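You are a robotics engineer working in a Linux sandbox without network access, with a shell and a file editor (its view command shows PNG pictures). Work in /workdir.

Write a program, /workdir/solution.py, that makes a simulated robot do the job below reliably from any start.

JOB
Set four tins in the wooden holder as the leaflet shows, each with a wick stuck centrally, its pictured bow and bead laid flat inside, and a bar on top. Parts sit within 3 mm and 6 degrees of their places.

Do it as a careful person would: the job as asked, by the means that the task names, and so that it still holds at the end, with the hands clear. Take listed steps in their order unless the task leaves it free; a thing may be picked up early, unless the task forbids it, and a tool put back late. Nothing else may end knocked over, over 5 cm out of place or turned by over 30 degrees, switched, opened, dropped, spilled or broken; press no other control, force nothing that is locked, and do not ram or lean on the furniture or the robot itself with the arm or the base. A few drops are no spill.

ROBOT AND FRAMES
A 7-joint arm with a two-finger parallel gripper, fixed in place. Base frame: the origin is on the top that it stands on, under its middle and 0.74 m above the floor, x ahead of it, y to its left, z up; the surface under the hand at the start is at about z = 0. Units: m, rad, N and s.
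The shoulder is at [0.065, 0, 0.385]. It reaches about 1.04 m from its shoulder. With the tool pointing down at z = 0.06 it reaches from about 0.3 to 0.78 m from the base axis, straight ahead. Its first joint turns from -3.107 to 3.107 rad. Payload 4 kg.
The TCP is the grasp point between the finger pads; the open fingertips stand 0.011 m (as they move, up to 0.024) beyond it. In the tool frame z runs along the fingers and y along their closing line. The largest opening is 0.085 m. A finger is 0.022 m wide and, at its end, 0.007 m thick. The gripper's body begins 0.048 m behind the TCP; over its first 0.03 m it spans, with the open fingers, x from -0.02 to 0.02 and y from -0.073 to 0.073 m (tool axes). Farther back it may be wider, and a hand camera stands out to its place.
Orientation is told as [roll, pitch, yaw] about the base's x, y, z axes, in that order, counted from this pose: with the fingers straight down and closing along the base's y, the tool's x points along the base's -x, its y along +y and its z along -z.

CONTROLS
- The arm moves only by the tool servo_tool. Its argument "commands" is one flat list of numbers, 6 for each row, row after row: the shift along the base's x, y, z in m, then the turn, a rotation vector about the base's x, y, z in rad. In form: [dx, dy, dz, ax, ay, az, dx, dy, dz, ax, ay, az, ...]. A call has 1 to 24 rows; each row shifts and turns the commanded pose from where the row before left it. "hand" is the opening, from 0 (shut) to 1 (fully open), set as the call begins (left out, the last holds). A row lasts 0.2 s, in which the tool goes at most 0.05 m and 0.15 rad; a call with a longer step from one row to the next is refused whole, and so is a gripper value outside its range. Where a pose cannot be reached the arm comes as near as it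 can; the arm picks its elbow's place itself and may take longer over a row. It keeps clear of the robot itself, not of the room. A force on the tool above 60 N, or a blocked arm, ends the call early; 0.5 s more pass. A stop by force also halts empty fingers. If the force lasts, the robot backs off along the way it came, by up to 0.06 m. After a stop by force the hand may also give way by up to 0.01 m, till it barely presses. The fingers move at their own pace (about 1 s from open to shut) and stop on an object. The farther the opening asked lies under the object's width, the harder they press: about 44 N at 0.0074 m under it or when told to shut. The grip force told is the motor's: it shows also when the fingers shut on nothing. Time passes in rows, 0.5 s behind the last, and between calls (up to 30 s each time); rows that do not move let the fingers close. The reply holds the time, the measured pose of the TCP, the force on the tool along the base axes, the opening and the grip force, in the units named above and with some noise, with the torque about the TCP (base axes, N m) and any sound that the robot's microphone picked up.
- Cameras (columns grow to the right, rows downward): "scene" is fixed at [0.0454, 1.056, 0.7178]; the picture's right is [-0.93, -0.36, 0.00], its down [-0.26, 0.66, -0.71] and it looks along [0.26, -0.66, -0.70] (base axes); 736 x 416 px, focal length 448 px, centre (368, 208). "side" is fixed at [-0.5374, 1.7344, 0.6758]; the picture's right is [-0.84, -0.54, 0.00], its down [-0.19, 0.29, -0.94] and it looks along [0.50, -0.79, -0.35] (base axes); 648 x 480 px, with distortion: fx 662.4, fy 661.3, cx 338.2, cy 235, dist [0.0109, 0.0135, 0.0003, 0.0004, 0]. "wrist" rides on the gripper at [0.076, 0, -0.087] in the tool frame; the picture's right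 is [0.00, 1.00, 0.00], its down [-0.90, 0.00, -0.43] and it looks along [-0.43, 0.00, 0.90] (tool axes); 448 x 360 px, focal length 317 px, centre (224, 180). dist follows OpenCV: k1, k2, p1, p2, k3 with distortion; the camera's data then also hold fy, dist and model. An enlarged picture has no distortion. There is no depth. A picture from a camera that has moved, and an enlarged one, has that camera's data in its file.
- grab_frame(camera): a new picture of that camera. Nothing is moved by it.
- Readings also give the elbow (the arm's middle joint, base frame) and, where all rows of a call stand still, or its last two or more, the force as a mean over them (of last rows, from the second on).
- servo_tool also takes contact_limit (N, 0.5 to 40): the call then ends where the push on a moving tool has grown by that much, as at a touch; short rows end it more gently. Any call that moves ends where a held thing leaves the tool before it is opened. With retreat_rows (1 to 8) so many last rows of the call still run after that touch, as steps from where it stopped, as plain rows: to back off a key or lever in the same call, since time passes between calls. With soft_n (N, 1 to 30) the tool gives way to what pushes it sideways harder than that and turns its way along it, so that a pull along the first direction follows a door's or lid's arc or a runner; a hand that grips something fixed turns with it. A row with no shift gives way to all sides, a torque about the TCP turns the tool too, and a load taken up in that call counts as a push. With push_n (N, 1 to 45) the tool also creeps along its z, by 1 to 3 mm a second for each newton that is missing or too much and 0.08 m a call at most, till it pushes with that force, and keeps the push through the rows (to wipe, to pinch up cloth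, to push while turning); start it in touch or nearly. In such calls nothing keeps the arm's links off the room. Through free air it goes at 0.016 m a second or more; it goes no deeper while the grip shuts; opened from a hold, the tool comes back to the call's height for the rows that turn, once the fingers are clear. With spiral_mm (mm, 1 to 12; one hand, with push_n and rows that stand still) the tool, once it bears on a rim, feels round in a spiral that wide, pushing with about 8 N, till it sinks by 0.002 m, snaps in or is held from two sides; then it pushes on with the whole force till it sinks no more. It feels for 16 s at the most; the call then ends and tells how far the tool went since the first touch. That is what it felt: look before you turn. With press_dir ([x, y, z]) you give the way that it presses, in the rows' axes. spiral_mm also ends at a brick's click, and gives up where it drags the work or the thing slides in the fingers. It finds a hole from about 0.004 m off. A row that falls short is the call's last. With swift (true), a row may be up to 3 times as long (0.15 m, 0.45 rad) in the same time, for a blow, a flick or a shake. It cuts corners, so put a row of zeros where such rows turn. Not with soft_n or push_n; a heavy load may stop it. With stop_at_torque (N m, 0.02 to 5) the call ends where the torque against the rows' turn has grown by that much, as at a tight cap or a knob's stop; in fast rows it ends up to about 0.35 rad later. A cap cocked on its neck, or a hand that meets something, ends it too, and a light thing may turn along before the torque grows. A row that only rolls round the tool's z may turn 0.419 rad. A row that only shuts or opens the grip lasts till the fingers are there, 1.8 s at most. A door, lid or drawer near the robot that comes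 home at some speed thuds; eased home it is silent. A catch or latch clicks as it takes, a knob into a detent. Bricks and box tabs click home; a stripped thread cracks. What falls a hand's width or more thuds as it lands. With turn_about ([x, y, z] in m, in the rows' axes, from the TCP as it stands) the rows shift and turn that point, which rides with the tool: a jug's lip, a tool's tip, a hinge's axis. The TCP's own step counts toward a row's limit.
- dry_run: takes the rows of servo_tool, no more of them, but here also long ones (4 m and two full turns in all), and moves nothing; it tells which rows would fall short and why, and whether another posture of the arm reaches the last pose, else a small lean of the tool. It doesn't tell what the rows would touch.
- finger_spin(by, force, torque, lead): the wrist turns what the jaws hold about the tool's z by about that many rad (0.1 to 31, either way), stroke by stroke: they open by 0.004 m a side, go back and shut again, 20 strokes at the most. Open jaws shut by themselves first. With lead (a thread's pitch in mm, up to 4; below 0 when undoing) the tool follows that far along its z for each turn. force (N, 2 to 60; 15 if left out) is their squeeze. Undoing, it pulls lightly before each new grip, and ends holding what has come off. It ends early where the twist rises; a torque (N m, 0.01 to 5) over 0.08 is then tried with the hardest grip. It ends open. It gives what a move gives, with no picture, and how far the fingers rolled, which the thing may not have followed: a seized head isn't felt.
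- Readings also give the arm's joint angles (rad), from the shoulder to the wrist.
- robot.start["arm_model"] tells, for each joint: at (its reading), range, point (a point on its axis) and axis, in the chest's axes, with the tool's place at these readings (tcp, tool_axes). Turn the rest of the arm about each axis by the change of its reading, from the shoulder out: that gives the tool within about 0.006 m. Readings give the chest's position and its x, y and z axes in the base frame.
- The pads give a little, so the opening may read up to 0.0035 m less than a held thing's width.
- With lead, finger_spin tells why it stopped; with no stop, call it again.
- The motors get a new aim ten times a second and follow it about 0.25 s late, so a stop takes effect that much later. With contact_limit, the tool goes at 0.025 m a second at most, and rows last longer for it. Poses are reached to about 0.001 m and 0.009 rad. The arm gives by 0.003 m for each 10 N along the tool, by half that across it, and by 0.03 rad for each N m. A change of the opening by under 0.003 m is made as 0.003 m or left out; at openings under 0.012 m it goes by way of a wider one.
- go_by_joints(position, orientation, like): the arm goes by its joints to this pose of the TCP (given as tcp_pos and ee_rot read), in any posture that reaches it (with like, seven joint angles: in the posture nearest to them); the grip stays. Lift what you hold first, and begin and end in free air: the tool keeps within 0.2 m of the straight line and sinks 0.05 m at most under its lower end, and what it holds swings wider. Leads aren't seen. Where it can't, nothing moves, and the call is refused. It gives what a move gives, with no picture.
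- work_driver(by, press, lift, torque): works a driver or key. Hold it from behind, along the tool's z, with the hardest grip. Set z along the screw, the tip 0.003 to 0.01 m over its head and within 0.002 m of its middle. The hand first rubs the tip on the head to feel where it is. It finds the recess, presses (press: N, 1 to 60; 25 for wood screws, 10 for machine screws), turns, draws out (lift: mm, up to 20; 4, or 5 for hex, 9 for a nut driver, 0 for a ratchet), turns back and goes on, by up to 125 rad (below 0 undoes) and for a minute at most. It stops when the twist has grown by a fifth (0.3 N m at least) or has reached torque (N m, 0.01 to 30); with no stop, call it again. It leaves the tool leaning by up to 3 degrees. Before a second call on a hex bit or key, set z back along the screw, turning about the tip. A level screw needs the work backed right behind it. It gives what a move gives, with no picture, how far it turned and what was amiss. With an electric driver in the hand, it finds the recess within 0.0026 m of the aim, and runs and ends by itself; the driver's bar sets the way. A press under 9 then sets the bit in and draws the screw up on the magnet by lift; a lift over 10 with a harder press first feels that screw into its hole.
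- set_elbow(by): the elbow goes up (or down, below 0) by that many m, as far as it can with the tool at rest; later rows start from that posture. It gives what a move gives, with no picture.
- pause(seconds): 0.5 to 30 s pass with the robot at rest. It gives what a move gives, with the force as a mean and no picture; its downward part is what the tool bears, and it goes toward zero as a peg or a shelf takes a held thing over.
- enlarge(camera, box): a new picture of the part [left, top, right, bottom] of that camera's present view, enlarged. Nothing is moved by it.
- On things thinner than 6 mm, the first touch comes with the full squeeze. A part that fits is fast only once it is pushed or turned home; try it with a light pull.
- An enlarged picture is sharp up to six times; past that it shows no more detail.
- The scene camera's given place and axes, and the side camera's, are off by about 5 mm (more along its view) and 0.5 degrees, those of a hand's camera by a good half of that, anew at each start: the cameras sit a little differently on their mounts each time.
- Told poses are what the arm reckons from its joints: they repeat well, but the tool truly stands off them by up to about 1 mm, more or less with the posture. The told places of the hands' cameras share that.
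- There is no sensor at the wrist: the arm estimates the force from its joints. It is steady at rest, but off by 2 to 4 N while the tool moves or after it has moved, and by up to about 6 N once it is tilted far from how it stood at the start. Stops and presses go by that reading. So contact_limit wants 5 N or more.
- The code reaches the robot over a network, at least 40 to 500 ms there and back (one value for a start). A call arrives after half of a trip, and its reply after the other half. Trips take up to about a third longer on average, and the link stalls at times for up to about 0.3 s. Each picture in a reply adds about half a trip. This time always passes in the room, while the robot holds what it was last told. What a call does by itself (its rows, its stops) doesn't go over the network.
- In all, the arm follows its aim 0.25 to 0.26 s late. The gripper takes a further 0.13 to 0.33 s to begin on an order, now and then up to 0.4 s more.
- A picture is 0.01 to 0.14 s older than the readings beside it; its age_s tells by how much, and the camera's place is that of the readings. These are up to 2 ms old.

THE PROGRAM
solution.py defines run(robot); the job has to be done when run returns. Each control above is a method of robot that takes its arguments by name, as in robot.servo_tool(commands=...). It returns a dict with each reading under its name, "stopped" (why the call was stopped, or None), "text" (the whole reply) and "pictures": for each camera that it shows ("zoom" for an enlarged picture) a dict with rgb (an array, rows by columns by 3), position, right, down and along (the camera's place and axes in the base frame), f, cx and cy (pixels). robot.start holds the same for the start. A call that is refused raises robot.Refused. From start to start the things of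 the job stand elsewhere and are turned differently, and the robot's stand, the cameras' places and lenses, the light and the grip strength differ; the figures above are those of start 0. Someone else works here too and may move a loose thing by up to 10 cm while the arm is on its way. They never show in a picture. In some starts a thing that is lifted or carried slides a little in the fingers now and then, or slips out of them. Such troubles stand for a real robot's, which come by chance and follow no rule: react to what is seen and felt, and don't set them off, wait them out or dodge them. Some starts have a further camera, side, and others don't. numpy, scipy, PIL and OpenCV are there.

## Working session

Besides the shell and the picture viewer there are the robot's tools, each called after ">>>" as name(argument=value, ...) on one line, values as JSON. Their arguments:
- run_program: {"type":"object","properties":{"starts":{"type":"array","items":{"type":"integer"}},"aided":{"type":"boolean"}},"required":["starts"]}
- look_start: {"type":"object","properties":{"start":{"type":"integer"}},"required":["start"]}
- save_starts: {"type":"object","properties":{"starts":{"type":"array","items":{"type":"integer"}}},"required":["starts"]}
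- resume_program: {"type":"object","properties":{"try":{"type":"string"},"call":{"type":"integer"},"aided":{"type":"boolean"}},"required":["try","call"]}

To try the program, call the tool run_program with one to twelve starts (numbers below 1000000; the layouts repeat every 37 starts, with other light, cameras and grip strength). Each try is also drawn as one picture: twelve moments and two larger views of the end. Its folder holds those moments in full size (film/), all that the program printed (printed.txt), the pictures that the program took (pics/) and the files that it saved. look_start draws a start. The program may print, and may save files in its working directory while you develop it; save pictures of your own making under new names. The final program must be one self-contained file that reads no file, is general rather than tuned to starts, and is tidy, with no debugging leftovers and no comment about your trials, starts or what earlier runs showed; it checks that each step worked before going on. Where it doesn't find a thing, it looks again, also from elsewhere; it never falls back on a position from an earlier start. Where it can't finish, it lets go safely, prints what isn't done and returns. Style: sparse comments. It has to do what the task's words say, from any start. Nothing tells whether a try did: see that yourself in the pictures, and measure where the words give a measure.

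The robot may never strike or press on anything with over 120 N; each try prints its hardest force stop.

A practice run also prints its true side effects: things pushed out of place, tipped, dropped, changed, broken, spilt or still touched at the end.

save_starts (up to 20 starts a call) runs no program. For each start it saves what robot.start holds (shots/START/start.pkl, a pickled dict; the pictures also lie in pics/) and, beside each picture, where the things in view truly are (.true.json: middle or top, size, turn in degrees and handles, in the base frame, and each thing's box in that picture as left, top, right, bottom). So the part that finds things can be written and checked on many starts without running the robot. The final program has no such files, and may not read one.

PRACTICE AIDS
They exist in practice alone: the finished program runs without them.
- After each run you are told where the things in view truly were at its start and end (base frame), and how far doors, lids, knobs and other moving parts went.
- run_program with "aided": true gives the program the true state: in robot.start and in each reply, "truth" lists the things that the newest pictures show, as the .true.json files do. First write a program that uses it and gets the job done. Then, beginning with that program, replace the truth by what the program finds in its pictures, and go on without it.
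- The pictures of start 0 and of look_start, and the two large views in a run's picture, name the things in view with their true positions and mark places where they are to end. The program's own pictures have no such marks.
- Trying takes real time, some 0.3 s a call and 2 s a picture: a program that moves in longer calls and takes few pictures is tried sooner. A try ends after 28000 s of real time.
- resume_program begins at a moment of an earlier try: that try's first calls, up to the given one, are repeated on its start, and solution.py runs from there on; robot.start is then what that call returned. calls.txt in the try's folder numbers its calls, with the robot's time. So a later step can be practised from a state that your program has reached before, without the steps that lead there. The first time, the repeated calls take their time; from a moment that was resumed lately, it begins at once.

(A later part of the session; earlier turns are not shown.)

```bash
cd /workdir && cat src/d_find.py
```

```text
# ---------------------------------------------------------------- finding the parts

@dataclass(eq=False)
class Part:
    kind: str
    foot: np.ndarray  # the middle of its underside
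    yaw: float = 0.0  # along a bar; from a bow's tails to its knot
    axis: np.ndarray = field(default_factory=UP.copy)  # from a wick's tab to its tip
    tone: np.ndarray = None
    score: float = 0.0
    placed: bool = False

    @property
    def frame(self):
        return Frame(self.foot, self.yaw)

    @property
    def middle(self):
        return self.foot + self.axis * {"tin": TIN_H, "wick": WICK_H, "bar": BAR_H, "bow": BOW_H, "bead": 2 * BEAD_MID}[self.kind] / 2

    @property
    def lying(self):
        return self.axis[2] < 0.7


class Palette:
    """The tones of the bench, the wood, the labels' paper and their inks, in this light."""

    def __init__(self, views, holder):
        grid = Grid(holder, 0.28, 0.001)
        tones, count = mosaic(views, grid, HOLDER_TOP, lambda view: view.tone)

        def middle(mask):
            return np.median(tones[mask & (count > 0)], axis=0)

        self.bench = middle(abs(grid.local).max(-1) > 0.11)
        self.wood = middle(holder_pattern(grid.local) > 0)
        inks = [[ndimage.binary_erosion(mask) for mask in label_ink(grid.local - label)] for label in LABELS]
        self.inks = {"bead": [middle(disc) for disc, _ in inks], "bow": [middle(symbol) for _, symbol in inks]}
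        paper = tones[np.any([np.all(abs(grid.local - label) < LABEL_HALF, -1) for label in LABELS], 0)]
        self.paper = np.median(paper[paper[:, 0] > np.percentile(paper[:, 0], 70)], axis=0)

    @staticmethod
    def off(view, tone):
        return np.hypot(view.tone[..., 1] - tone[1], view.tone[..., 2] - tone[2])

    def bare(self, view):
        return ramp(self.off(view, self.bench), 0.1, 0.06)

    def wooden(self, view):
        return ramp(self.off(view, self.wood), 0.24, 0.14)

    def grey(self, view):
        return ramp(self.off(view, self.paper), 0.2, 0.15) * (1 - self.bare(view))

    def creamy(self, view):
        return ramp(self.off(view, self.paper + [0, -0.01, -0.1]), 0.3, 0.15)

    def gaudy(self, view):
        plain = np.minimum.reduce([self.off(view, tone) for tone in (self.bench, self.wood, self.paper)])
        dark = np.median(view.tone[::4, ::4, 0]) - view.tone[..., 0]
        return np.maximum(ramp(plain, 0.17, 0.3), ramp(dark, 0.5, 0.8))


def mean_under(image, mask):
    kernel = np.float32(mask)
    return cv2.filter2D(image, -1, kernel / kernel.sum(), borderType=cv2.BORDER_REPLICATE)


def summits(scores, least, spacing):
    """(row, column) of the local maxima above `least`, the best first."""
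    rows, cols = np.nonzero((scores > least) & (scores == ndimage.maximum_filter(scores, 5)))
    found = []
    for k in np.argsort(-scores[rows, cols])[:3000]:
        if all(np.hypot(rows[k] - r, cols[k] - c) > spacing for r, c in found):
            found.append((rows[k], cols[k]))
    return found


def best_turn(step, half, yaws, score):
    """For each cell the best of score(local) over the yaws, and that yaw."""
    patch = Grid(Frame(np.zeros(3)), half, step).points(0)
    best, angle = None, 0.0
    for yaw in yaws:
        scores = score(Frame(np.zeros(3), yaw).into(patch))
        best = scores if best is None else np.maximum(best, scores)
        angle = np.where(scores >= best, yaw, angle)
    return best, angle


def inside(local, half):
    return np.all(abs(local) <= half, -1)


def spot_tins(views, area, palette):
    grid = Grid(*area, 0.002)
    grey, count = mosaic(views, grid, 0.022, palette.grey)
    grey[count == 0] = 1
    radius = np.linalg.norm(Grid(grid.frame, 0.04, grid.step).local, axis=-1)
    scores = mean_under(grey, radius < 0.025) - mean_under(grey, (radius > 0.032) & (radius < 0.038))
    return [Part("tin", grid.place(col, row), score=scores[row, col]) for row, col in summits(scores, 0.5, 20)]


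def spot_bars(views, area, palette, holder):
    grid = Grid(*area, 0.0015)
    wood, _ = mosaic(views, grid, 0.009, palette.wooden)
    local = holder.into(grid.points(0))
    wood[np.all((local > HOLDER_LOW - 0.001) & (local < HOLDER_HIGH + 0.001), -1)] = 0
    scores, yaws = best_turn(grid.step, 0.047, np.radians(np.arange(0, 180, 5)), lambda local: (
        mean_under(wood, inside(local, BAR_HALF))
        - mean_under(wood, inside(local, BAR_HALF + 0.007) & ~inside(local, BAR_HALF + 0.002))))
    return [Part("bar", grid.place(col, row), grid.frame.yaw + yaws[row, col], score=scores[row, col])
            for row, col in summits(scores, 0.5, 12)]


def spot_trinkets(views, area, palette, holder):
    """Bows and beads, told apart by their shape."""
    grid = Grid(*area, 0.0008)
    gaudy, _ = mosaic(views, grid, 0.009, palette.gaudy)
    tones, _ = mosaic(views, grid, 0.009, lambda view: view.tone)
    blobs, _ = ndimage.label(cv2.morphologyEx(np.uint8(gaudy > 0.5), cv2.MORPH_OPEN, np.ones((3, 3))))
    found = []
    for k, box in enumerate(ndimage.find_objects(blobs), 1):
        mask = ndimage.binary_fill_holes(blobs[box] == k)
        if not 110e-6 < mask.sum() * grid.step ** 2 < 340e-6:
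            continue
        cells = np.argwhere(mask)[:, ::-1] + [box[1].start, box[0].start]
        sizes, ways = np.linalg.eigh(np.cov(cells.T * grid.step))
        short, long = np.sqrt(sizes)
        foot = grid.place(*cells.mean(0))
        if any(inside(holder.into(foot) - label, LABEL_HALF) for label in LABELS) or short < 0.0023 or long > 0.008:
            continue
        tone = np.median(tones[box][ndimage.binary_erosion(mask)], axis=0)
        found.append(Part("bow" if long > 1.3 * short else "bead", foot, grid.frame.yaw + heading(ways[:, 0]), tone=tone))
    return found


def ridge(middle, left, right):
    """How much the middle stands out from both its sides, from 0 to 1."""
    weights = np.float32([1, 4, 4])
    strength = np.maximum(((middle - left) * (middle - right)) @ weights, 0)
    return strength / (strength + 0.06 ** 2)


def spot_standing_wicks(views, area, palette):
    """An upright line runs toward the point below the camera in every picture."""
    grid = Grid(*area, 0.001)
    total, count = 0.0, 0.0
    for view in views:
        pixels = np.float32(np.indices(view.free.shape)[::-1]).transpose(1, 2, 0)
        away = pixels - view.project(at_height(view.position, 0.0))
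        side = away[..., ::-1] * [1, -1] / (np.linalg.norm(away, axis=-1, keepdims=True) + 1e-6)
        side = np.float32(side * 0.0025 * view.scale(view.ray_to(view.centre, 0.03)))
        sides = (cv2.remap(view.tone, np.float32(pixels + s * side), None, cv2.INTER_LINEAR,
                           borderMode=cv2.BORDER_REPLICATE) for s in (1, -1))
        lines = cv2.dilate(ridge(view.tone, *sides) * palette.creamy(view), np.ones((3, 3)))
        heights = np.linspace(0.017, 0.052, 6)
        seen = (view.warp(grid, heights[0], view.free) > 0.99) & (view.warp(grid, heights[-1], view.free) > 0.99)
        total = total + seen * np.mean([view.warp(grid, z, lines) for z in heights], axis=0) ** 2
        count = count + seen
    scores = np.float32(total / (count + 0.5))
    return [Part("wick", grid.place(col, row), score=scores[row, col]) for row, col in summits(scores, 0.2, 5)]


def spot_lying_wicks(views, area, palette):
    """Thin, level lines of about a wick's length; either end may be the tab."""
    found = []
    for view in views:
        grid = Grid(Frame(view.ray_to(view.centre, 0.0)), 0.16, 0.0008)
        tone = view.warp(grid, 0.006, view.tone)
        gate = ndimage.binary_erosion(view.warp(grid, 0.006, view.free) > 0.99, iterations=5)
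        gate = gate * view.warp(grid, 0.006, palette.creamy(view))
        patch = Grid(grid.frame, 0.04, grid.step).points(0)
        best, angle = np.zeros(grid.shape, np.float32), np.zeros(grid.shape)
        for yaw in np.radians(np.arange(0, 180, 6)):
            side = unit(yaw + np.pi / 2)[:2] * 0.0024 / grid.step
            lines = ridge(tone, *(cv2.warpAffine(tone, np.c_[np.eye(2), s * side], grid.shape) for s in (1, -1))) * gate
            along, across = np.moveaxis(Frame(grid.frame.origin, yaw).into(patch), -1, 0)
            scores = (mean_under(lines, (abs(across) < 0.0005) & (abs(along) < 0.021))
                      - 1.5 * mean_under(lines, (abs(across) < 0.0005) & (abs(abs(along) - 0.036) < 0.004)))
            angle = np.where(scores > best, yaw, angle)
            best = np.maximum(best, scores)
        for row, col in summits(best, 0.4, 15):
            middle, axis = grid.place(col, row, 0.006), unit(angle[row, col])
            if abs(area[0].into(middle)).max() < area[1]:
                found.append(Part("wick", middle - axis * WICK_H / 2, axis=axis, score=best[row, col]))
    return found


def tab_ring(foot, axis, n):
    first = np.cross(axis, UP if abs(axis[2]) < 0.7 else unit(0))
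    first /= np.linalg.norm(first)
    return foot + ring(TAB_R, 0.0006, n) @ np.array([first, np.cross(axis, first), axis])


def loop(points):
    """A closed curve as points and tangents."""
    return points, np.roll(points, -1, 0) - np.roll(points, 1, 0)


def trace(view, points, tangents, thin, reach):
    """Looks across an outline for the nearest edge, or thin line; gives pixels, normals and weights."""
    pixels = view.project(points)
    along = view.project(points + 1e-4 * tangents / np.linalg.norm(tangents, axis=1, keepdims=True)) - pixels
    scale, step = view.scale(points.mean(0)), 0.0002
    length = np.linalg.norm(along, axis=1)
    normals = along[:, ::-1] * [1, -1] / (length[:, None] + 1e-9)
    pad, n = 13, int(round(reach / step))
    offsets = np.arange(-n - pad, n + pad + 1) * step
    probes = np.float32(np.clip(pixels[:, None] + normals[:, None] * (offsets * scale)[:, None], -9, 9e3))
    tone = cv2.remap(view.tone, probes, None, cv2.INTER_LINEAR)
    usable = cv2.remap(view.free, probes, None, cv2.INTER_LINEAR).min(1) > 0.99
    if thin:
        middle, side = ndimage.uniform_filter1d(tone, 9, axis=1), ndimage.uniform_filter1d(tone, 3, axis=1)
        strength = ((middle - np.roll(side, 11, 1)) * (middle - np.roll(side, -11, 1))) @ [1, 4, 4]
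        usable &= length > 0.17e-4 * scale
    else:
        width = max(2, int(round(1 / scale / step)))
        strength = (np.roll(tone, width, 1) - np.roll(tone, -width, 1)) ** 2 @ [1, 6, 6]
    strength, offsets = np.sqrt(np.maximum(strength, 0))[:, pad - 1:1 - pad], offsets[pad - 1:1 - pad]
    tops = (strength[:, 1:-1] >= strength[:, :-2]) & (strength[:, 1:-1] >= strength[:, 2:])
    k = 1 + np.argmax(tops * strength[:, 1:-1] * (1 - 0.6 * (offsets[1:-1] / reach) ** 2), axis=1)
    rows = np.arange(len(k))
    a, top, b = (strength[rows, k + d] for d in (-1, 0, 1))
    found = offsets[k] + step * np.clip(0.5 * (b - a) / np.maximum(2 * top - a - b, 1e-9), -1, 1)
    weights = tops[rows, k - 1] * ramp(top, 0.04, 0.14)
    return pixels + normals * (found * scale)[:, None], normals / scale, np.where(usable, weights, np.nan)


def fit_outline(views, model, start, spread, reaches):
    """Fits model(x, view), a list of (points, tangents, thin), to the pictures.

    Gives x and, for each item of the list, the share of it that the pictures bear out.
    """
    x = start = np.array(start, float)
    if not views:
        return x, [0.0, 0.0]
    for reach in reaches:
        traces = [[trace(view, *curve, reach) for curve in model(x, view)] for view in views]
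        weights = np.nan_to_num(np.concatenate([t[2] for row in traces for t in row]))

        def misses(y):
            return np.concatenate([((view.project(curve[0]) - t[0]) * t[1]).sum(1)
                                   for view, row in zip(views, traces) for curve, t in zip(model(y, view), row)])

        miss = misses(x)
        slopes = np.column_stack([(misses(x + 0.01 * d) - miss) * 100 for d in np.diag(spread)])
        step = np.zeros(len(x))
        for _ in range(8):
            trust = weights / (1 + ((miss + slopes @ step) / max(0.0003, reach / 3)) ** 2) ** 2 / 0.0008 ** 2
            step = -np.linalg.solve((slopes.T * trust) @ slopes + np.eye(len(x)),
                                    (slopes.T * trust) @ miss + (x - start) / spread)
        x = x + step * spread
    shares = []
    for curves in zip(*[[trace(view, *curve, 0.0008)[2] for curve in model(x, view)] for view in views]):
        weights = np.concatenate(curves)
        shares.append(np.nansum(weights) / max(np.isfinite(weights).sum(), 0.4 * len(curves[0])))
    return x, shares


def showing(views, point):
    """The views that show a place, the steepest first."""
    views = [view for view in views if view.sees(point + ring(0.006, 0, 4)).all()]
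    return sorted(views, key=lambda view: apart(view.position, point))


def tipped(axis, by):
    """The axis tipped by two small angles."""
    first = np.cross(axis, UP if abs(axis[2]) < 0.7 else unit(0))
    axis = axis + np.asarray(by) @ np.array([first, np.cross(axis, first)]) / np.linalg.norm(first)
    return axis / np.linalg.norm(axis)


def stem_line(foot, axis, spots):
    return foot + np.outer(spots, axis), np.tile(axis, (len(spots), 1)), True


def fit_wick(views, wick, reaches=(0.003, 0.0015, 0.001), lift=0.003, sway=0.03):
    """The wick as the pictures show it, scored by its stem and its tab."""
    def model(x, view):
        axis = tipped(wick.axis, x[3:])
        return [stem_line(x[:3], axis, np.linspace(0.01, WICK_H - 0.003, 16)), (*loop(tab_ring(x[:3], axis, 24)), False)]

    x, shares = fit_outline(views, model, [*wick.foot, 0, 0], np.array([0.005, 0.005, lift, sway, sway]), reaches)
    axis = tipped(wick.axis, x[3:])
    return replace(wick, foot=x[:3], axis=axis, yaw=heading(axis) if wick.lying else wick.yaw, score=shares[0] * shares[1])


def fit_lying_wick(views, wick):
    """Fits the stem, then looks along its line for the tab and the tip."""
    x, shares = fit_outline(views, lambda x, view: [stem_line(x[:3], tipped(wick.axis, x[3:]), np.linspace(-0.016, 0.016, 14))],
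                            [*wick.middle, 0, 0], np.array([0.005, 0.005, 0.003, 0.1, 0.1]), (0.004, 0.002, 0.001))
    middle, axis = x[:3], tipped(wick.axis, x[3:])
    if shares[0] < 0.6 or not 0 < middle[2] < 0.025:
        return replace(wick, score=0.0)
    spots = np.arange(-55, 56) * 0.001
    across = np.cross(axis, UP)

    def borne_out(points, tangents, thin):
        points = (middle + points + spots[:, None, None] * axis).reshape(-1, 3)
        weights = np.array([trace(view, points, np.tile(tangents, (len(spots), 1)), thin, 0.0008)[2] for view in views])
        weights = weights.reshape(len(views), len(spots), -1)
        return np.nansum(weights, (0, 2)) / np.maximum(np.isfinite(weights).sum((0, 2)), 1)

    stem = borne_out(np.zeros((1, 3)), axis[None], True)
    tab = borne_out(*loop(tab_ring(np.zeros(3), axis, 16)), False)
    beside = borne_out(np.outer([-0.013, -0.011, 0.011, 0.013], across), np.tile(across, (4, 1)), False)
    options = []
    for way in (1, -1):
        for k in range(11, 44):
            line_from_tab, at = stem[::way][k:], k if way > 0 else -1 - k
            score = (line_from_tab[10:51].mean() * tab[at] * (1 - 0.6 * beside[at])
                     * (1 - 0.8 * line_from_tab[57:65].mean()) * (1 - 0.8 * stem[::way][k - 11:k - 4].mean()))
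            options.append((score, spots[at], way))
    score, spot, way = max(options)
    found = fit_wick(views, replace(wick, foot=middle + spot * axis, axis=way * axis), (0.0015, 0.001), 0.002, 0.05)
    return replace(found, score=score)


def fit_tin(views, tin, reaches=(0.005, 0.0025, 0.001)):
    def model(x, view):
        return [(*loop(at_height(x, tin.foot[2]) + ring(TIN_R, TIN_H - 0.0003, 60)), True)]

    x, shares = fit_outline(views, model, tin.foot[:2], np.array([0.01, 0.01]), reaches)
    return replace(tin, foot=at_height(x, tin.foot[2]), score=shares[0])


def fit_bar(views, bar, reaches=(0.0035, 0.002, 0.001)):
    """Fits the edges of a bar's top and its hole."""
    def model(x, view):
        frame, top = Frame(x, x[2]), bar.foot[2] + BAR_H
        sides = frame.out(list(itertools.product(np.linspace(-0.034, 0.034, 16), (-BAR_HALF[1], BAR_HALF[1]))), top)
        ends = frame.out(list(itertools.product((-BAR_HALF[0], BAR_HALF[0]), (-0.004, 0, 0.004))), top)
        return [(sides, np.tile(unit(x[2]), (len(sides), 1)), False), (*loop(frame.out([0, 0], top) + ring(0.003, 0, 20)), False),
                (ends, np.tile(unit(x[2] + np.pi / 2), (len(ends), 1)), False)]

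    x, shares = fit_outline(views, model, [*bar.foot[:2], bar.yaw], np.array([0.01, 0.01, 0.2]), reaches)
    return replace(bar, foot=at_height(x, bar.foot[2]), yaw=x[2], score=min(shares[:2]))


# Ellipsoids: middle (x, y, z), half-lengths, and turn about z. A bow's x runs from its tails to its knot.
BOW_LOBES = np.array([[0.0013, 0, 0.004, 0.0028, 0.0028, 0.0035, 0]] + [
    [x, side * y, z, a, b, c, side * twist] for side in (1, -1) for x, y, z, a, b, c, twist in (
        (-0.0005, 0.0063, 0.004, 0.0032, 0.0052, 0.004, 0.25),
        (0.0031, 0.0063, 0.004, 0.0032, 0.0052, 0.004, -0.25),
        (-0.0037, 0.004, 0.003, 0.0018, 0.0035, 0.002, 0.8))])
BEAD_LOBES = np.array([[0, 0, BEAD_MID, BEAD_R, BEAD_R, BEAD_R - 0.0002, 0]])


def cover(lobes, place, eye, rays):
    """How far each ray lies inside the shape, from 0 to 1."""
    frame, depth = Frame(place, place[3]), -np.ones(len(rays))
    for lobe in lobes:
        squash = turn(-UP * (frame.yaw + lobe[6])) / lobe[3:6, None]
        start, ways = squash @ (eye - frame.out(lobe[:2], place[2] + lobe[2])), rays @ squash.T
        miss = np.sqrt(np.maximum(start @ start - (ways @ start) ** 2 / (ways ** 2).sum(1), 0))
        depth = np.maximum(depth, (1 - miss) * lobe[3:6].mean())
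    return 0.5 + 0.5 * np.tanh(depth / 0.0004)


def fit_trinket(views, part, palette, hidden=(), lift=0.0):
    """Fits the silhouette of a bow or a bead; `hidden` are wicks that may stand before it."""
    lobes, sights = BOW_LOBES if part.kind == "bow" else BEAD_LOBES, []
    for view in views:
        points = Grid(Frame(part.foot), 0.018, 0.0005).points(part.middle[2])
        tone, seen = view.sample(points, view.tone), view.sees(points)
        for wick in hidden:
            stem = view.outline(np.vstack([wick.foot + s * wick.axis + ring(0.002, 0, 8) for s in (0.004, WICK_H)]))
            seen &= view.sample(points, stem) < 0.01
        if seen.sum() < 300:
            continue
        vivid = np.linalg.norm((part.tone - palette.paper)[1:])
        alike = ramp(np.linalg.norm((tone - part.tone)[..., 1:], axis=-1) / max(vivid, 0.5), 0.55, 0.35)
        if vivid < 0.3:
            alike = alike * ramp(tone[..., 0] - np.percentile(tone[seen][:, 0], 5), 0.65, 0.4)
            alike = alike * (np.percentile(tone[seen][:, 0], 5) < np.percentile(tone[seen][:, 0], 70) - 0.5)
        alike = np.maximum(alike, ndimage.binary_fill_holes(alike > 0.5) & (alike <= 0.5))
        sights.append((view.position, (points - view.position)[seen], alike[seen]))
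    if not sights or not any(alike.any() for *_, alike in sights):
        return replace(part, score=0.0)

    def place(x):
        return np.array([x[0], x[1], part.foot[2] + lift * x[2], x[3]])

    def misses(x):
        return np.concatenate([cover(lobes, place(x), eye, rays) - alike for eye, rays, alike in sights] + [x[2:3]])

    turns = (0, np.pi) if part.kind == "bow" else (0,)
    fit = min((least_squares(misses, [*part.foot[:2], 0, part.yaw + a], x_scale=[0.001, 0.001, 1, 0.1],
                             max_nfev=25) for a in turns), key=lambda fit: fit.cost)
    shape = np.concatenate([cover(lobes, place(fit.x), eye, rays) for eye, rays, _ in sights])
    alike = np.concatenate([alike for *_, alike in sights])
    score = np.minimum(shape, alike).sum() / np.maximum(shape, alike).sum()
    return replace(part, foot=place(fit.x)[:3], yaw=wrap(fit.x[3]) if part.kind == "bow" else part.yaw, score=score)
```

```bash
cd /workdir && cat src/e_world.py src/f_grips.py
```

```text
# ---------------------------------------------------------------- what stands on the bench

STAND = np.array([-0.083, -0.123, 0.058]), np.array([0.123, 0.223, 0.101])
POLE = np.array([-0.085, 0.145, 0.0]), np.array([-0.015, 0.215, 0.7])
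TRAY_HALF, TRAY_FLOOR, TRAY_RIM = np.array([0.097, 0.054]), 0.004, 0.008
CARD_HALF, CARD_TOP = np.array([0.092, 0.0225]), 0.006
LEAFLET_WIDTH, LEAFLET_HEIGHT, LEAFLET_SLOPE = 0.42, 0.3, np.radians(62)


def find_slab(views, area, palette, half):
    """A pale-edged, flat rectangle of the given size, or None."""
    grid = Grid(*area, 0.0025)
    edge, count = mosaic(views, grid, 0.007, palette.grey)
    taken, _ = mosaic(views, grid, 0.007, lambda view: 1 - palette.bare(view))
    taken[count == 0] = 0.5
    scores, yaws = best_turn(grid.step, 0.125, np.radians(np.arange(0, 180, 2)), lambda local: (
        mean_under(edge, inside(local, half) & ~inside(local, half - 0.004)) / 3
        + mean_under(taken, inside(local, half)) * 2 / 3
        - mean_under(taken, inside(local, half + 0.008) & ~inside(local, half + 0.001))))
    for row, col in summits(scores, 0.65, 20):
        return Frame(grid.place(col, row), grid.frame.yaw + yaws[row, col])
    return None


def find_leaflet(views, holder, palette):
    """The middle of the leaflet's foot, with x pointing behind it, or None."""
    grid = Grid(holder, 0.6, 0.004)
    bare, count = mosaic(views, grid, 0.002, palette.bare)
    grey, _ = mosaic(views, grid, 0.002, palette.grey)
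    sheet = np.float32((count > 0) * grey * (1 - bare))

    def score(local):
        depth, along = local[..., 0], abs(local[..., 1]) - LEAFLET_WIDTH / 2
        return (mean_under(sheet, (abs(depth - 0.005) < 0.005) & (along < 0))
                + mean_under(bare, (abs(depth + 0.005) < 0.005) & (along < 0))
                + mean_under(bare, (abs(depth - 0.005) < 0.005) & (abs(along - 0.02) < 0.02)) / 2) / 2.5

    scores, yaws = best_turn(grid.step, 0.26, np.radians(np.arange(0, 360, 1.5)), score)
    for row, col in summits(scores, 0.8, 30):
        return Frame(grid.place(col, row), holder.yaw + yaws[row, col])
    return None


def lies_on(frame, half, points):
    return inside(frame.into(points), half) if frame else np.zeros(np.shape(points)[:-1], bool)


def shell(low, high, step):
    points = lattice(low, high, step)
    return points[np.any(np.isclose(points, low) | np.isclose(points, high), axis=1)]


def body_points(part):
    if part.kind == "wick":
        return np.vstack([part.foot + np.outer(np.linspace(0, WICK_H, 15), part.axis), tab_ring(part.foot, part.axis, 12)])
    if part.kind == "tin":
        return part.foot + np.vstack([ring(TIN_R, TIN_H, 48), ring(0.026, TIN_H / 2), ring(TIN_FOOT_R, 0)])
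    if part.kind == "bead":
        return part.foot + np.vstack([ring(BEAD_R, BEAD_MID, 10), ring(0.004, 2 * BEAD_MID - 0.001, 5)])
    half, top = (BAR_HALF, BAR_H) if part.kind == "bar" else (BOW_HALF, BOW_H)
    return part.frame.out(lattice(-half, half, 0.005), part.foot[2] + top)


def box_gap(local, boxes):
    """The least distance of points from the boxes; below 0 inside one."""
    least = 1.0
    for low, high in boxes:
        beyond = np.maximum(np.subtract(low, local), local - high)
        worst = beyond.max(1)
        k = worst < min(least, 0.04)
        if k.any():
            least = min(least, np.where(worst[k] < 0, worst[k], np.linalg.norm(np.maximum(beyond[k], 0), axis=1)).min())
    return min(least, 0.04)


class World:
    """The holder, the tray, the loose parts and whatever else is in the hand's way."""

    def __init__(self, views, holder):
        self.holder, self.area = holder, (holder, 0.45)
        self.palette = Palette(views, holder)
        self.leaflet = find_leaflet(views, holder, self.palette)
        self.parts = []
        self.map(views)

    def map(self, views):
        """Carves away all the space through which a camera has seen the bare top."""
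        self.tray, self.card = (find_slab(views, self.area, self.palette, half) for half in (TRAY_HALF, CARD_HALF))
        self.grid = grid = Grid(self.holder, 0.6, 0.004)
        points = grid.points(0)
        clear = {view: cv2.erode(np.maximum(self.palette.bare(view), self.palette.wooden(view)), np.ones((2, 2)))
                 for view in views}
        known = self.on_holder(points, 0.006) | lies_on(self.tray, TRAY_HALF + 0.006, points)
        known |= lies_on(self.card, CARD_HALF + 0.006, points)
        known |= np.all((points[..., :2] > STAND[0][:2] - 0.03) & (points[..., :2] < STAND[1][:2] + 0.03), -1)
        for tin in spot_tins(views, self.area, self.palette):
            if fit_tin(showing(views, tin.middle), tin).score > 0.4:
                known |= np.linalg.norm(points - tin.foot, axis=-1) < TIN_R + 0.012
        behind = np.zeros(grid.shape, bool)
        if self.leaflet:
            behind = inside(self.leaflet.into(points) - [0.15, 0], [0.152, LEAFLET_WIDTH / 2 + 0.004])

        share, count = mosaic(views, grid, 0.004, clear.get)
        solid = ndimage.binary_opening((share * count < 0.5) & ~known & ~behind, np.ones((5, 5)))
        self.heights = np.zeros(grid.shape)
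        blobs, _ = ndimage.label(solid)
        big = np.bincount(blobs.ravel())[blobs] * grid.step ** 2 > 0.005
        levels = np.arange(0.008, 0.275, 0.012)
        cloud = []
        for z in levels:
            self.heights[solid] = z
            share, count = mosaic(views, grid, z, clear.get)
            above = solid & (share * count < 0.5) & (big | (z < 0.04))
            skin = solid & ~ndimage.binary_erosion(above, iterations=2, border_value=1)
            cloud.append(points[::2, ::2][skin[::2, ::2]] + z * UP)
            solid = above
        self.heights[behind] = 0.3
        cloud += [shell(*STAND, 0.012), shell(*POLE, 0.02)]
        if self.leaflet:
            face = lattice((0, -LEAFLET_WIDTH / 2), (LEAFLET_HEIGHT, LEAFLET_WIDTH / 2), 0.008)
            cloud.append(self.leaflet.out(face * [np.cos(LEAFLET_SLOPE), 1]) + np.outer(face[:, 0] * np.sin(LEAFLET_SLOPE), UP))
        self.furniture = np.vstack(cloud)

        top = lattice(HOLDER_LOW, HOLDER_HIGH, 0.005)
        top = top[np.linalg.norm(top[:, None] - POCKETS, axis=2).min(1) > POCKET_R]
        low = [self.holder.out(top, HOLDER_TOP)]
        if self.card:
            low.append(self.card.out(lattice(-CARD_HALF, CARD_HALF, 0.005), CARD_TOP))
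        if self.tray:
            low.append(self.tray.out(shell(-TRAY_HALF + 0.001, TRAY_HALF - 0.001, 0.004), TRAY_RIM))
        self.fixtures = np.vstack(low)

    def on_holder(self, points, margin=0.0):
        local = self.holder.into(points)
        return np.all((local > HOLDER_LOW - margin) & (local < HOLDER_HIGH + margin), -1)

    def pocket(self, k):
        return self.holder.out(POCKETS[k], POCKET_FLOOR)

    def cell(self, point):
        col, row = np.clip(self.grid.cell(point).round().astype(int), 0, 2 * self.grid.mid)
        return row, col

    def cluttered(self, point):
        return self.heights[self.cell(point)] > 0

    def floor(self, point):
        """The height of what a small thing at this place rests on."""
        for tin in self.of("tin"):
            if apart(tin.foot, point) < TIN_R - 0.004:
                return tin.foot[2] + TIN_FLOOR
        if self.on_holder(point):
            return POCKET_FLOOR if min(apart(self.pocket(k), point) for k in range(4)) < POCKET_R else HOLDER_TOP
        if lies_on(self.tray, TRAY_HALF, point):
            return TRAY_FLOOR
        return CARD_TOP if lies_on(self.card, CARD_HALF, point) else 0.0

    def of(self, kind, placed=None):
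        return [part for part in self.parts if part.kind == kind and placed in (None, part.placed)]

    def obstacles(self, skip=()):
        """A function that tells how near the hand, with its load, comes to anything."""
        small = np.vstack([self.fixtures] + [body_points(part) for part in self.parts if part not in skip])

        def clearance(pose, gap, load=()):
            boxes = finger_boxes(gap) + body_boxes(gap) + list(load)
            least = lowest(pose, body_boxes(gap))
            for points, size in ((self.furniture, 0.005), (small, 0.001)):
                near = points[(abs(points - pose.out([0, 0, -0.13])) < 0.25).all(1)]
                local = pose.into(near)
                local = local[(abs(local[:, :2]) < 0.14).all(1) & (local[:, 2] < 0.11)]
                if len(local):
                    least = min(least, box_gap(local, boxes) - size)
            return least

        return clearance


# ---------------------------------------------------------------- ways to take a part

KNOT_X, BEAD_LEAN = 0.0013, np.radians(15)


@dataclass
class Grip:
    pose: Pose
    wide: float  # the opening on the way in and out
    width: float  # the opening on the part
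    squeeze: float  # the opening asked
    cost: float
    direct: bool = False  # whether the part can go to its place in this grip
    rights: bool = False  # whether it serves to stand a lying wick up

    @property
    def hover(self):
        return self.pose.backed(0.065)


def pad_on(point, axes, gap, across=0.0, back=0.0):
    """The pose that brings a spot between the pads, `back` from their tips, to a point."""
    return Pose(point - axes @ np.array([across, 0, tip_reach(gap) - back]), axes)


def pitched(side, degrees):
    """Tool axes leaning about the closing line; above 0 the hand leans away from its camera."""
    return tool_axes(side, np.radians(degrees), side + np.pi)


def low_corner(degrees):
    return -PAD_HALF * np.clip(degrees / 25, -1, 1)


def tips_at(pose, gaps, z):
    return pose.moved((z - min(lowest(pose, finger_boxes(gap)) for gap in gaps)) * UP)


def carried(pose, part, foot, yaw):
    """The pose that keeps the hand's hold on a part when that is at another place."""
    spin = turn((yaw - part.yaw) * UP)
    return Pose(foot + spin @ (pose.p - part.foot), spin @ pose.axes)


def all_round(count=24):
    return np.arange(count) * 2 * np.pi / count


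def tin_grips(tin, world):
    for side, lean in itertools.product(all_round(), (0, 10, -10, 20, -20, 30, -30, 38, 45)):
        pose = pad_on(tin.foot + (TIN_H - 0.0005) * UP, pitched(side, lean), 0.057, back=0.0115)
        for wide in (0.072, 0.066):
            yield Grip(pose, wide, 0.0572, 0.054, abs(lean) / 30 + (wide < 0.07) * 0.5, direct=abs(lean) <= 30)


def wick_grips(wick, world):
    if not wick.lying:
        for side, lean in itertools.product(all_round(), (0, 10, -10, 20, -20, 30, -30)):
            pose = pad_on(wick.foot + 0.042 * wick.axis, pitched(side, lean), 0.0023, back=0.01)
            yield Grip(pose, 0.018, 0.0023, 0.0, abs(lean) / 30, direct=lean == 0 and wick.axis[2] > np.cos(0.06))
        return
    for flip in (0, 1):
        side, sign = wick.yaw + flip * np.pi, 2 * flip - 1
        if wick.foot[2] < TAB_R + 0.0015 and world.floor(wick.foot + WICK_H * wick.axis) == 0 and wick.axis[2] < -0.08:
            for lean in (44, 40):
                pose = pad_on(wick.foot + 0.034 * wick.axis, pitched(side, sign * lean), 0.0023, low_corner(sign * lean))
                yield Grip(tips_at(pose, [0.0023], 0.0), 0.016, 0.0023, 0.0, (44 - lean) / 10 - 1, rights=True)
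        for spot, lean, wide in itertools.product((0.02, 0.025, 0.03, 0.036, 0.044), (0, 15, -15, 30, -30), (0.014, 0.009)):
            point = wick.foot + spot * wick.axis
            pose = pad_on(point, pitched(side, lean), 0.0023, low_corner(lean))
            yield Grip(tips_at(pose, [0.0023], max(world.floor(point), point[2] - 0.003)), wide, 0.0023, 0.0,
                       1.5 + abs(lean) / 30 + abs(spot - 0.025) * 30 + (wide < 0.01) * 0.4)


def bow_grips(bow, world):
    """The pads take the tips of the loops with their very edge, so that they fit into the tin."""
    for flip, lean in itertools.product((0, 1), (0, 8, -8, 16, -16, 24, -24)):
        side = bow.yaw + flip * np.pi
        edge = (1 - 2 * flip) if lean == 0 else -np.sign(lean)
        outward = edge * (1 - 2 * flip)
        corner = bow.frame.out([KNOT_X + outward * (0.0007 if lean == 0 else 0.003), 0], bow.foot[2] + 0.002)
        yield Grip(pad_on(corner, pitched(side, lean), 0.0229, edge * PAD_HALF), 0.032, 0.0229, 0.019,
                   abs(lean) / 30, direct=lean == 0)


def bead_grips(bead, world):
    """The leaning hand takes the bead with a corner of each pad, below its middle."""
    for side, lean in itertools.product(all_round(), (15, -15, 25, -25)):
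        corner = bead.foot + 0.004 * UP - np.sign(lean) * 0.002 * unit(side)
        yield Grip(pad_on(corner, pitched(side, lean), 0.0148, -np.sign(lean) * PAD_HALF), 0.022, 0.0148, 0.011,
                   abs(lean) / 30 + 0.1 * (lean < 0), direct=abs(lean) == 15)


def bar_grips(bar, world):
    for flip, lean, roll in itertools.product((0, np.pi), (0, 10, -10, 20, -20, 30, -30, 38, 44), (0, 12, -12)):
        for side, shifts, wide, width in ((bar.yaw + flip, (0, 0.015, -0.015, 0.028, -0.028), 0.026, 0.014),
                                          (bar.yaw + flip + np.pi / 2, (0, 0.005, -0.005), FULL_GAP, 0.076)):
            if roll and width > 0.02:
                continue
            axes = pitched(side, lean) @ turn([np.radians(roll), 0, 0])
            for shift in shifts:
                across = low_corner(lean) * (1 if width < 0.02 else 0.7)
                pose = pad_on(bar.foot + 0.004 * UP + shift * unit(side), axes, width, across)
                plain = not (lean or roll)
                yield Grip(tips_at(pose, (wide, width), bar.foot[2] + (0.004 if plain else 0.0015)), wide, width,
                           width - 0.003, abs(lean) / 30 + abs(roll) / 8 + abs(shift) * 20 + 0.5 * (width > 0.02),
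                           direct=abs(lean) <= 10 and not roll and not shift and width < 0.02)


GRIPS = {"tin": tin_grips, "wick": wick_grips, "bow": bow_grips, "bead": bead_grips, "bar": bar_grips}


def strain(pose):
    return 0.5 * (pose.twist / 2.75) ** 4 + 0.3 * ramp(np.hypot(*pose.wrist[:2]), 0.28, 0.25)


def risk(room):
    return 1.5 * ramp(room, 0.007, 0.0) + (4 - 1000 * room if room < 0 else 0)
```

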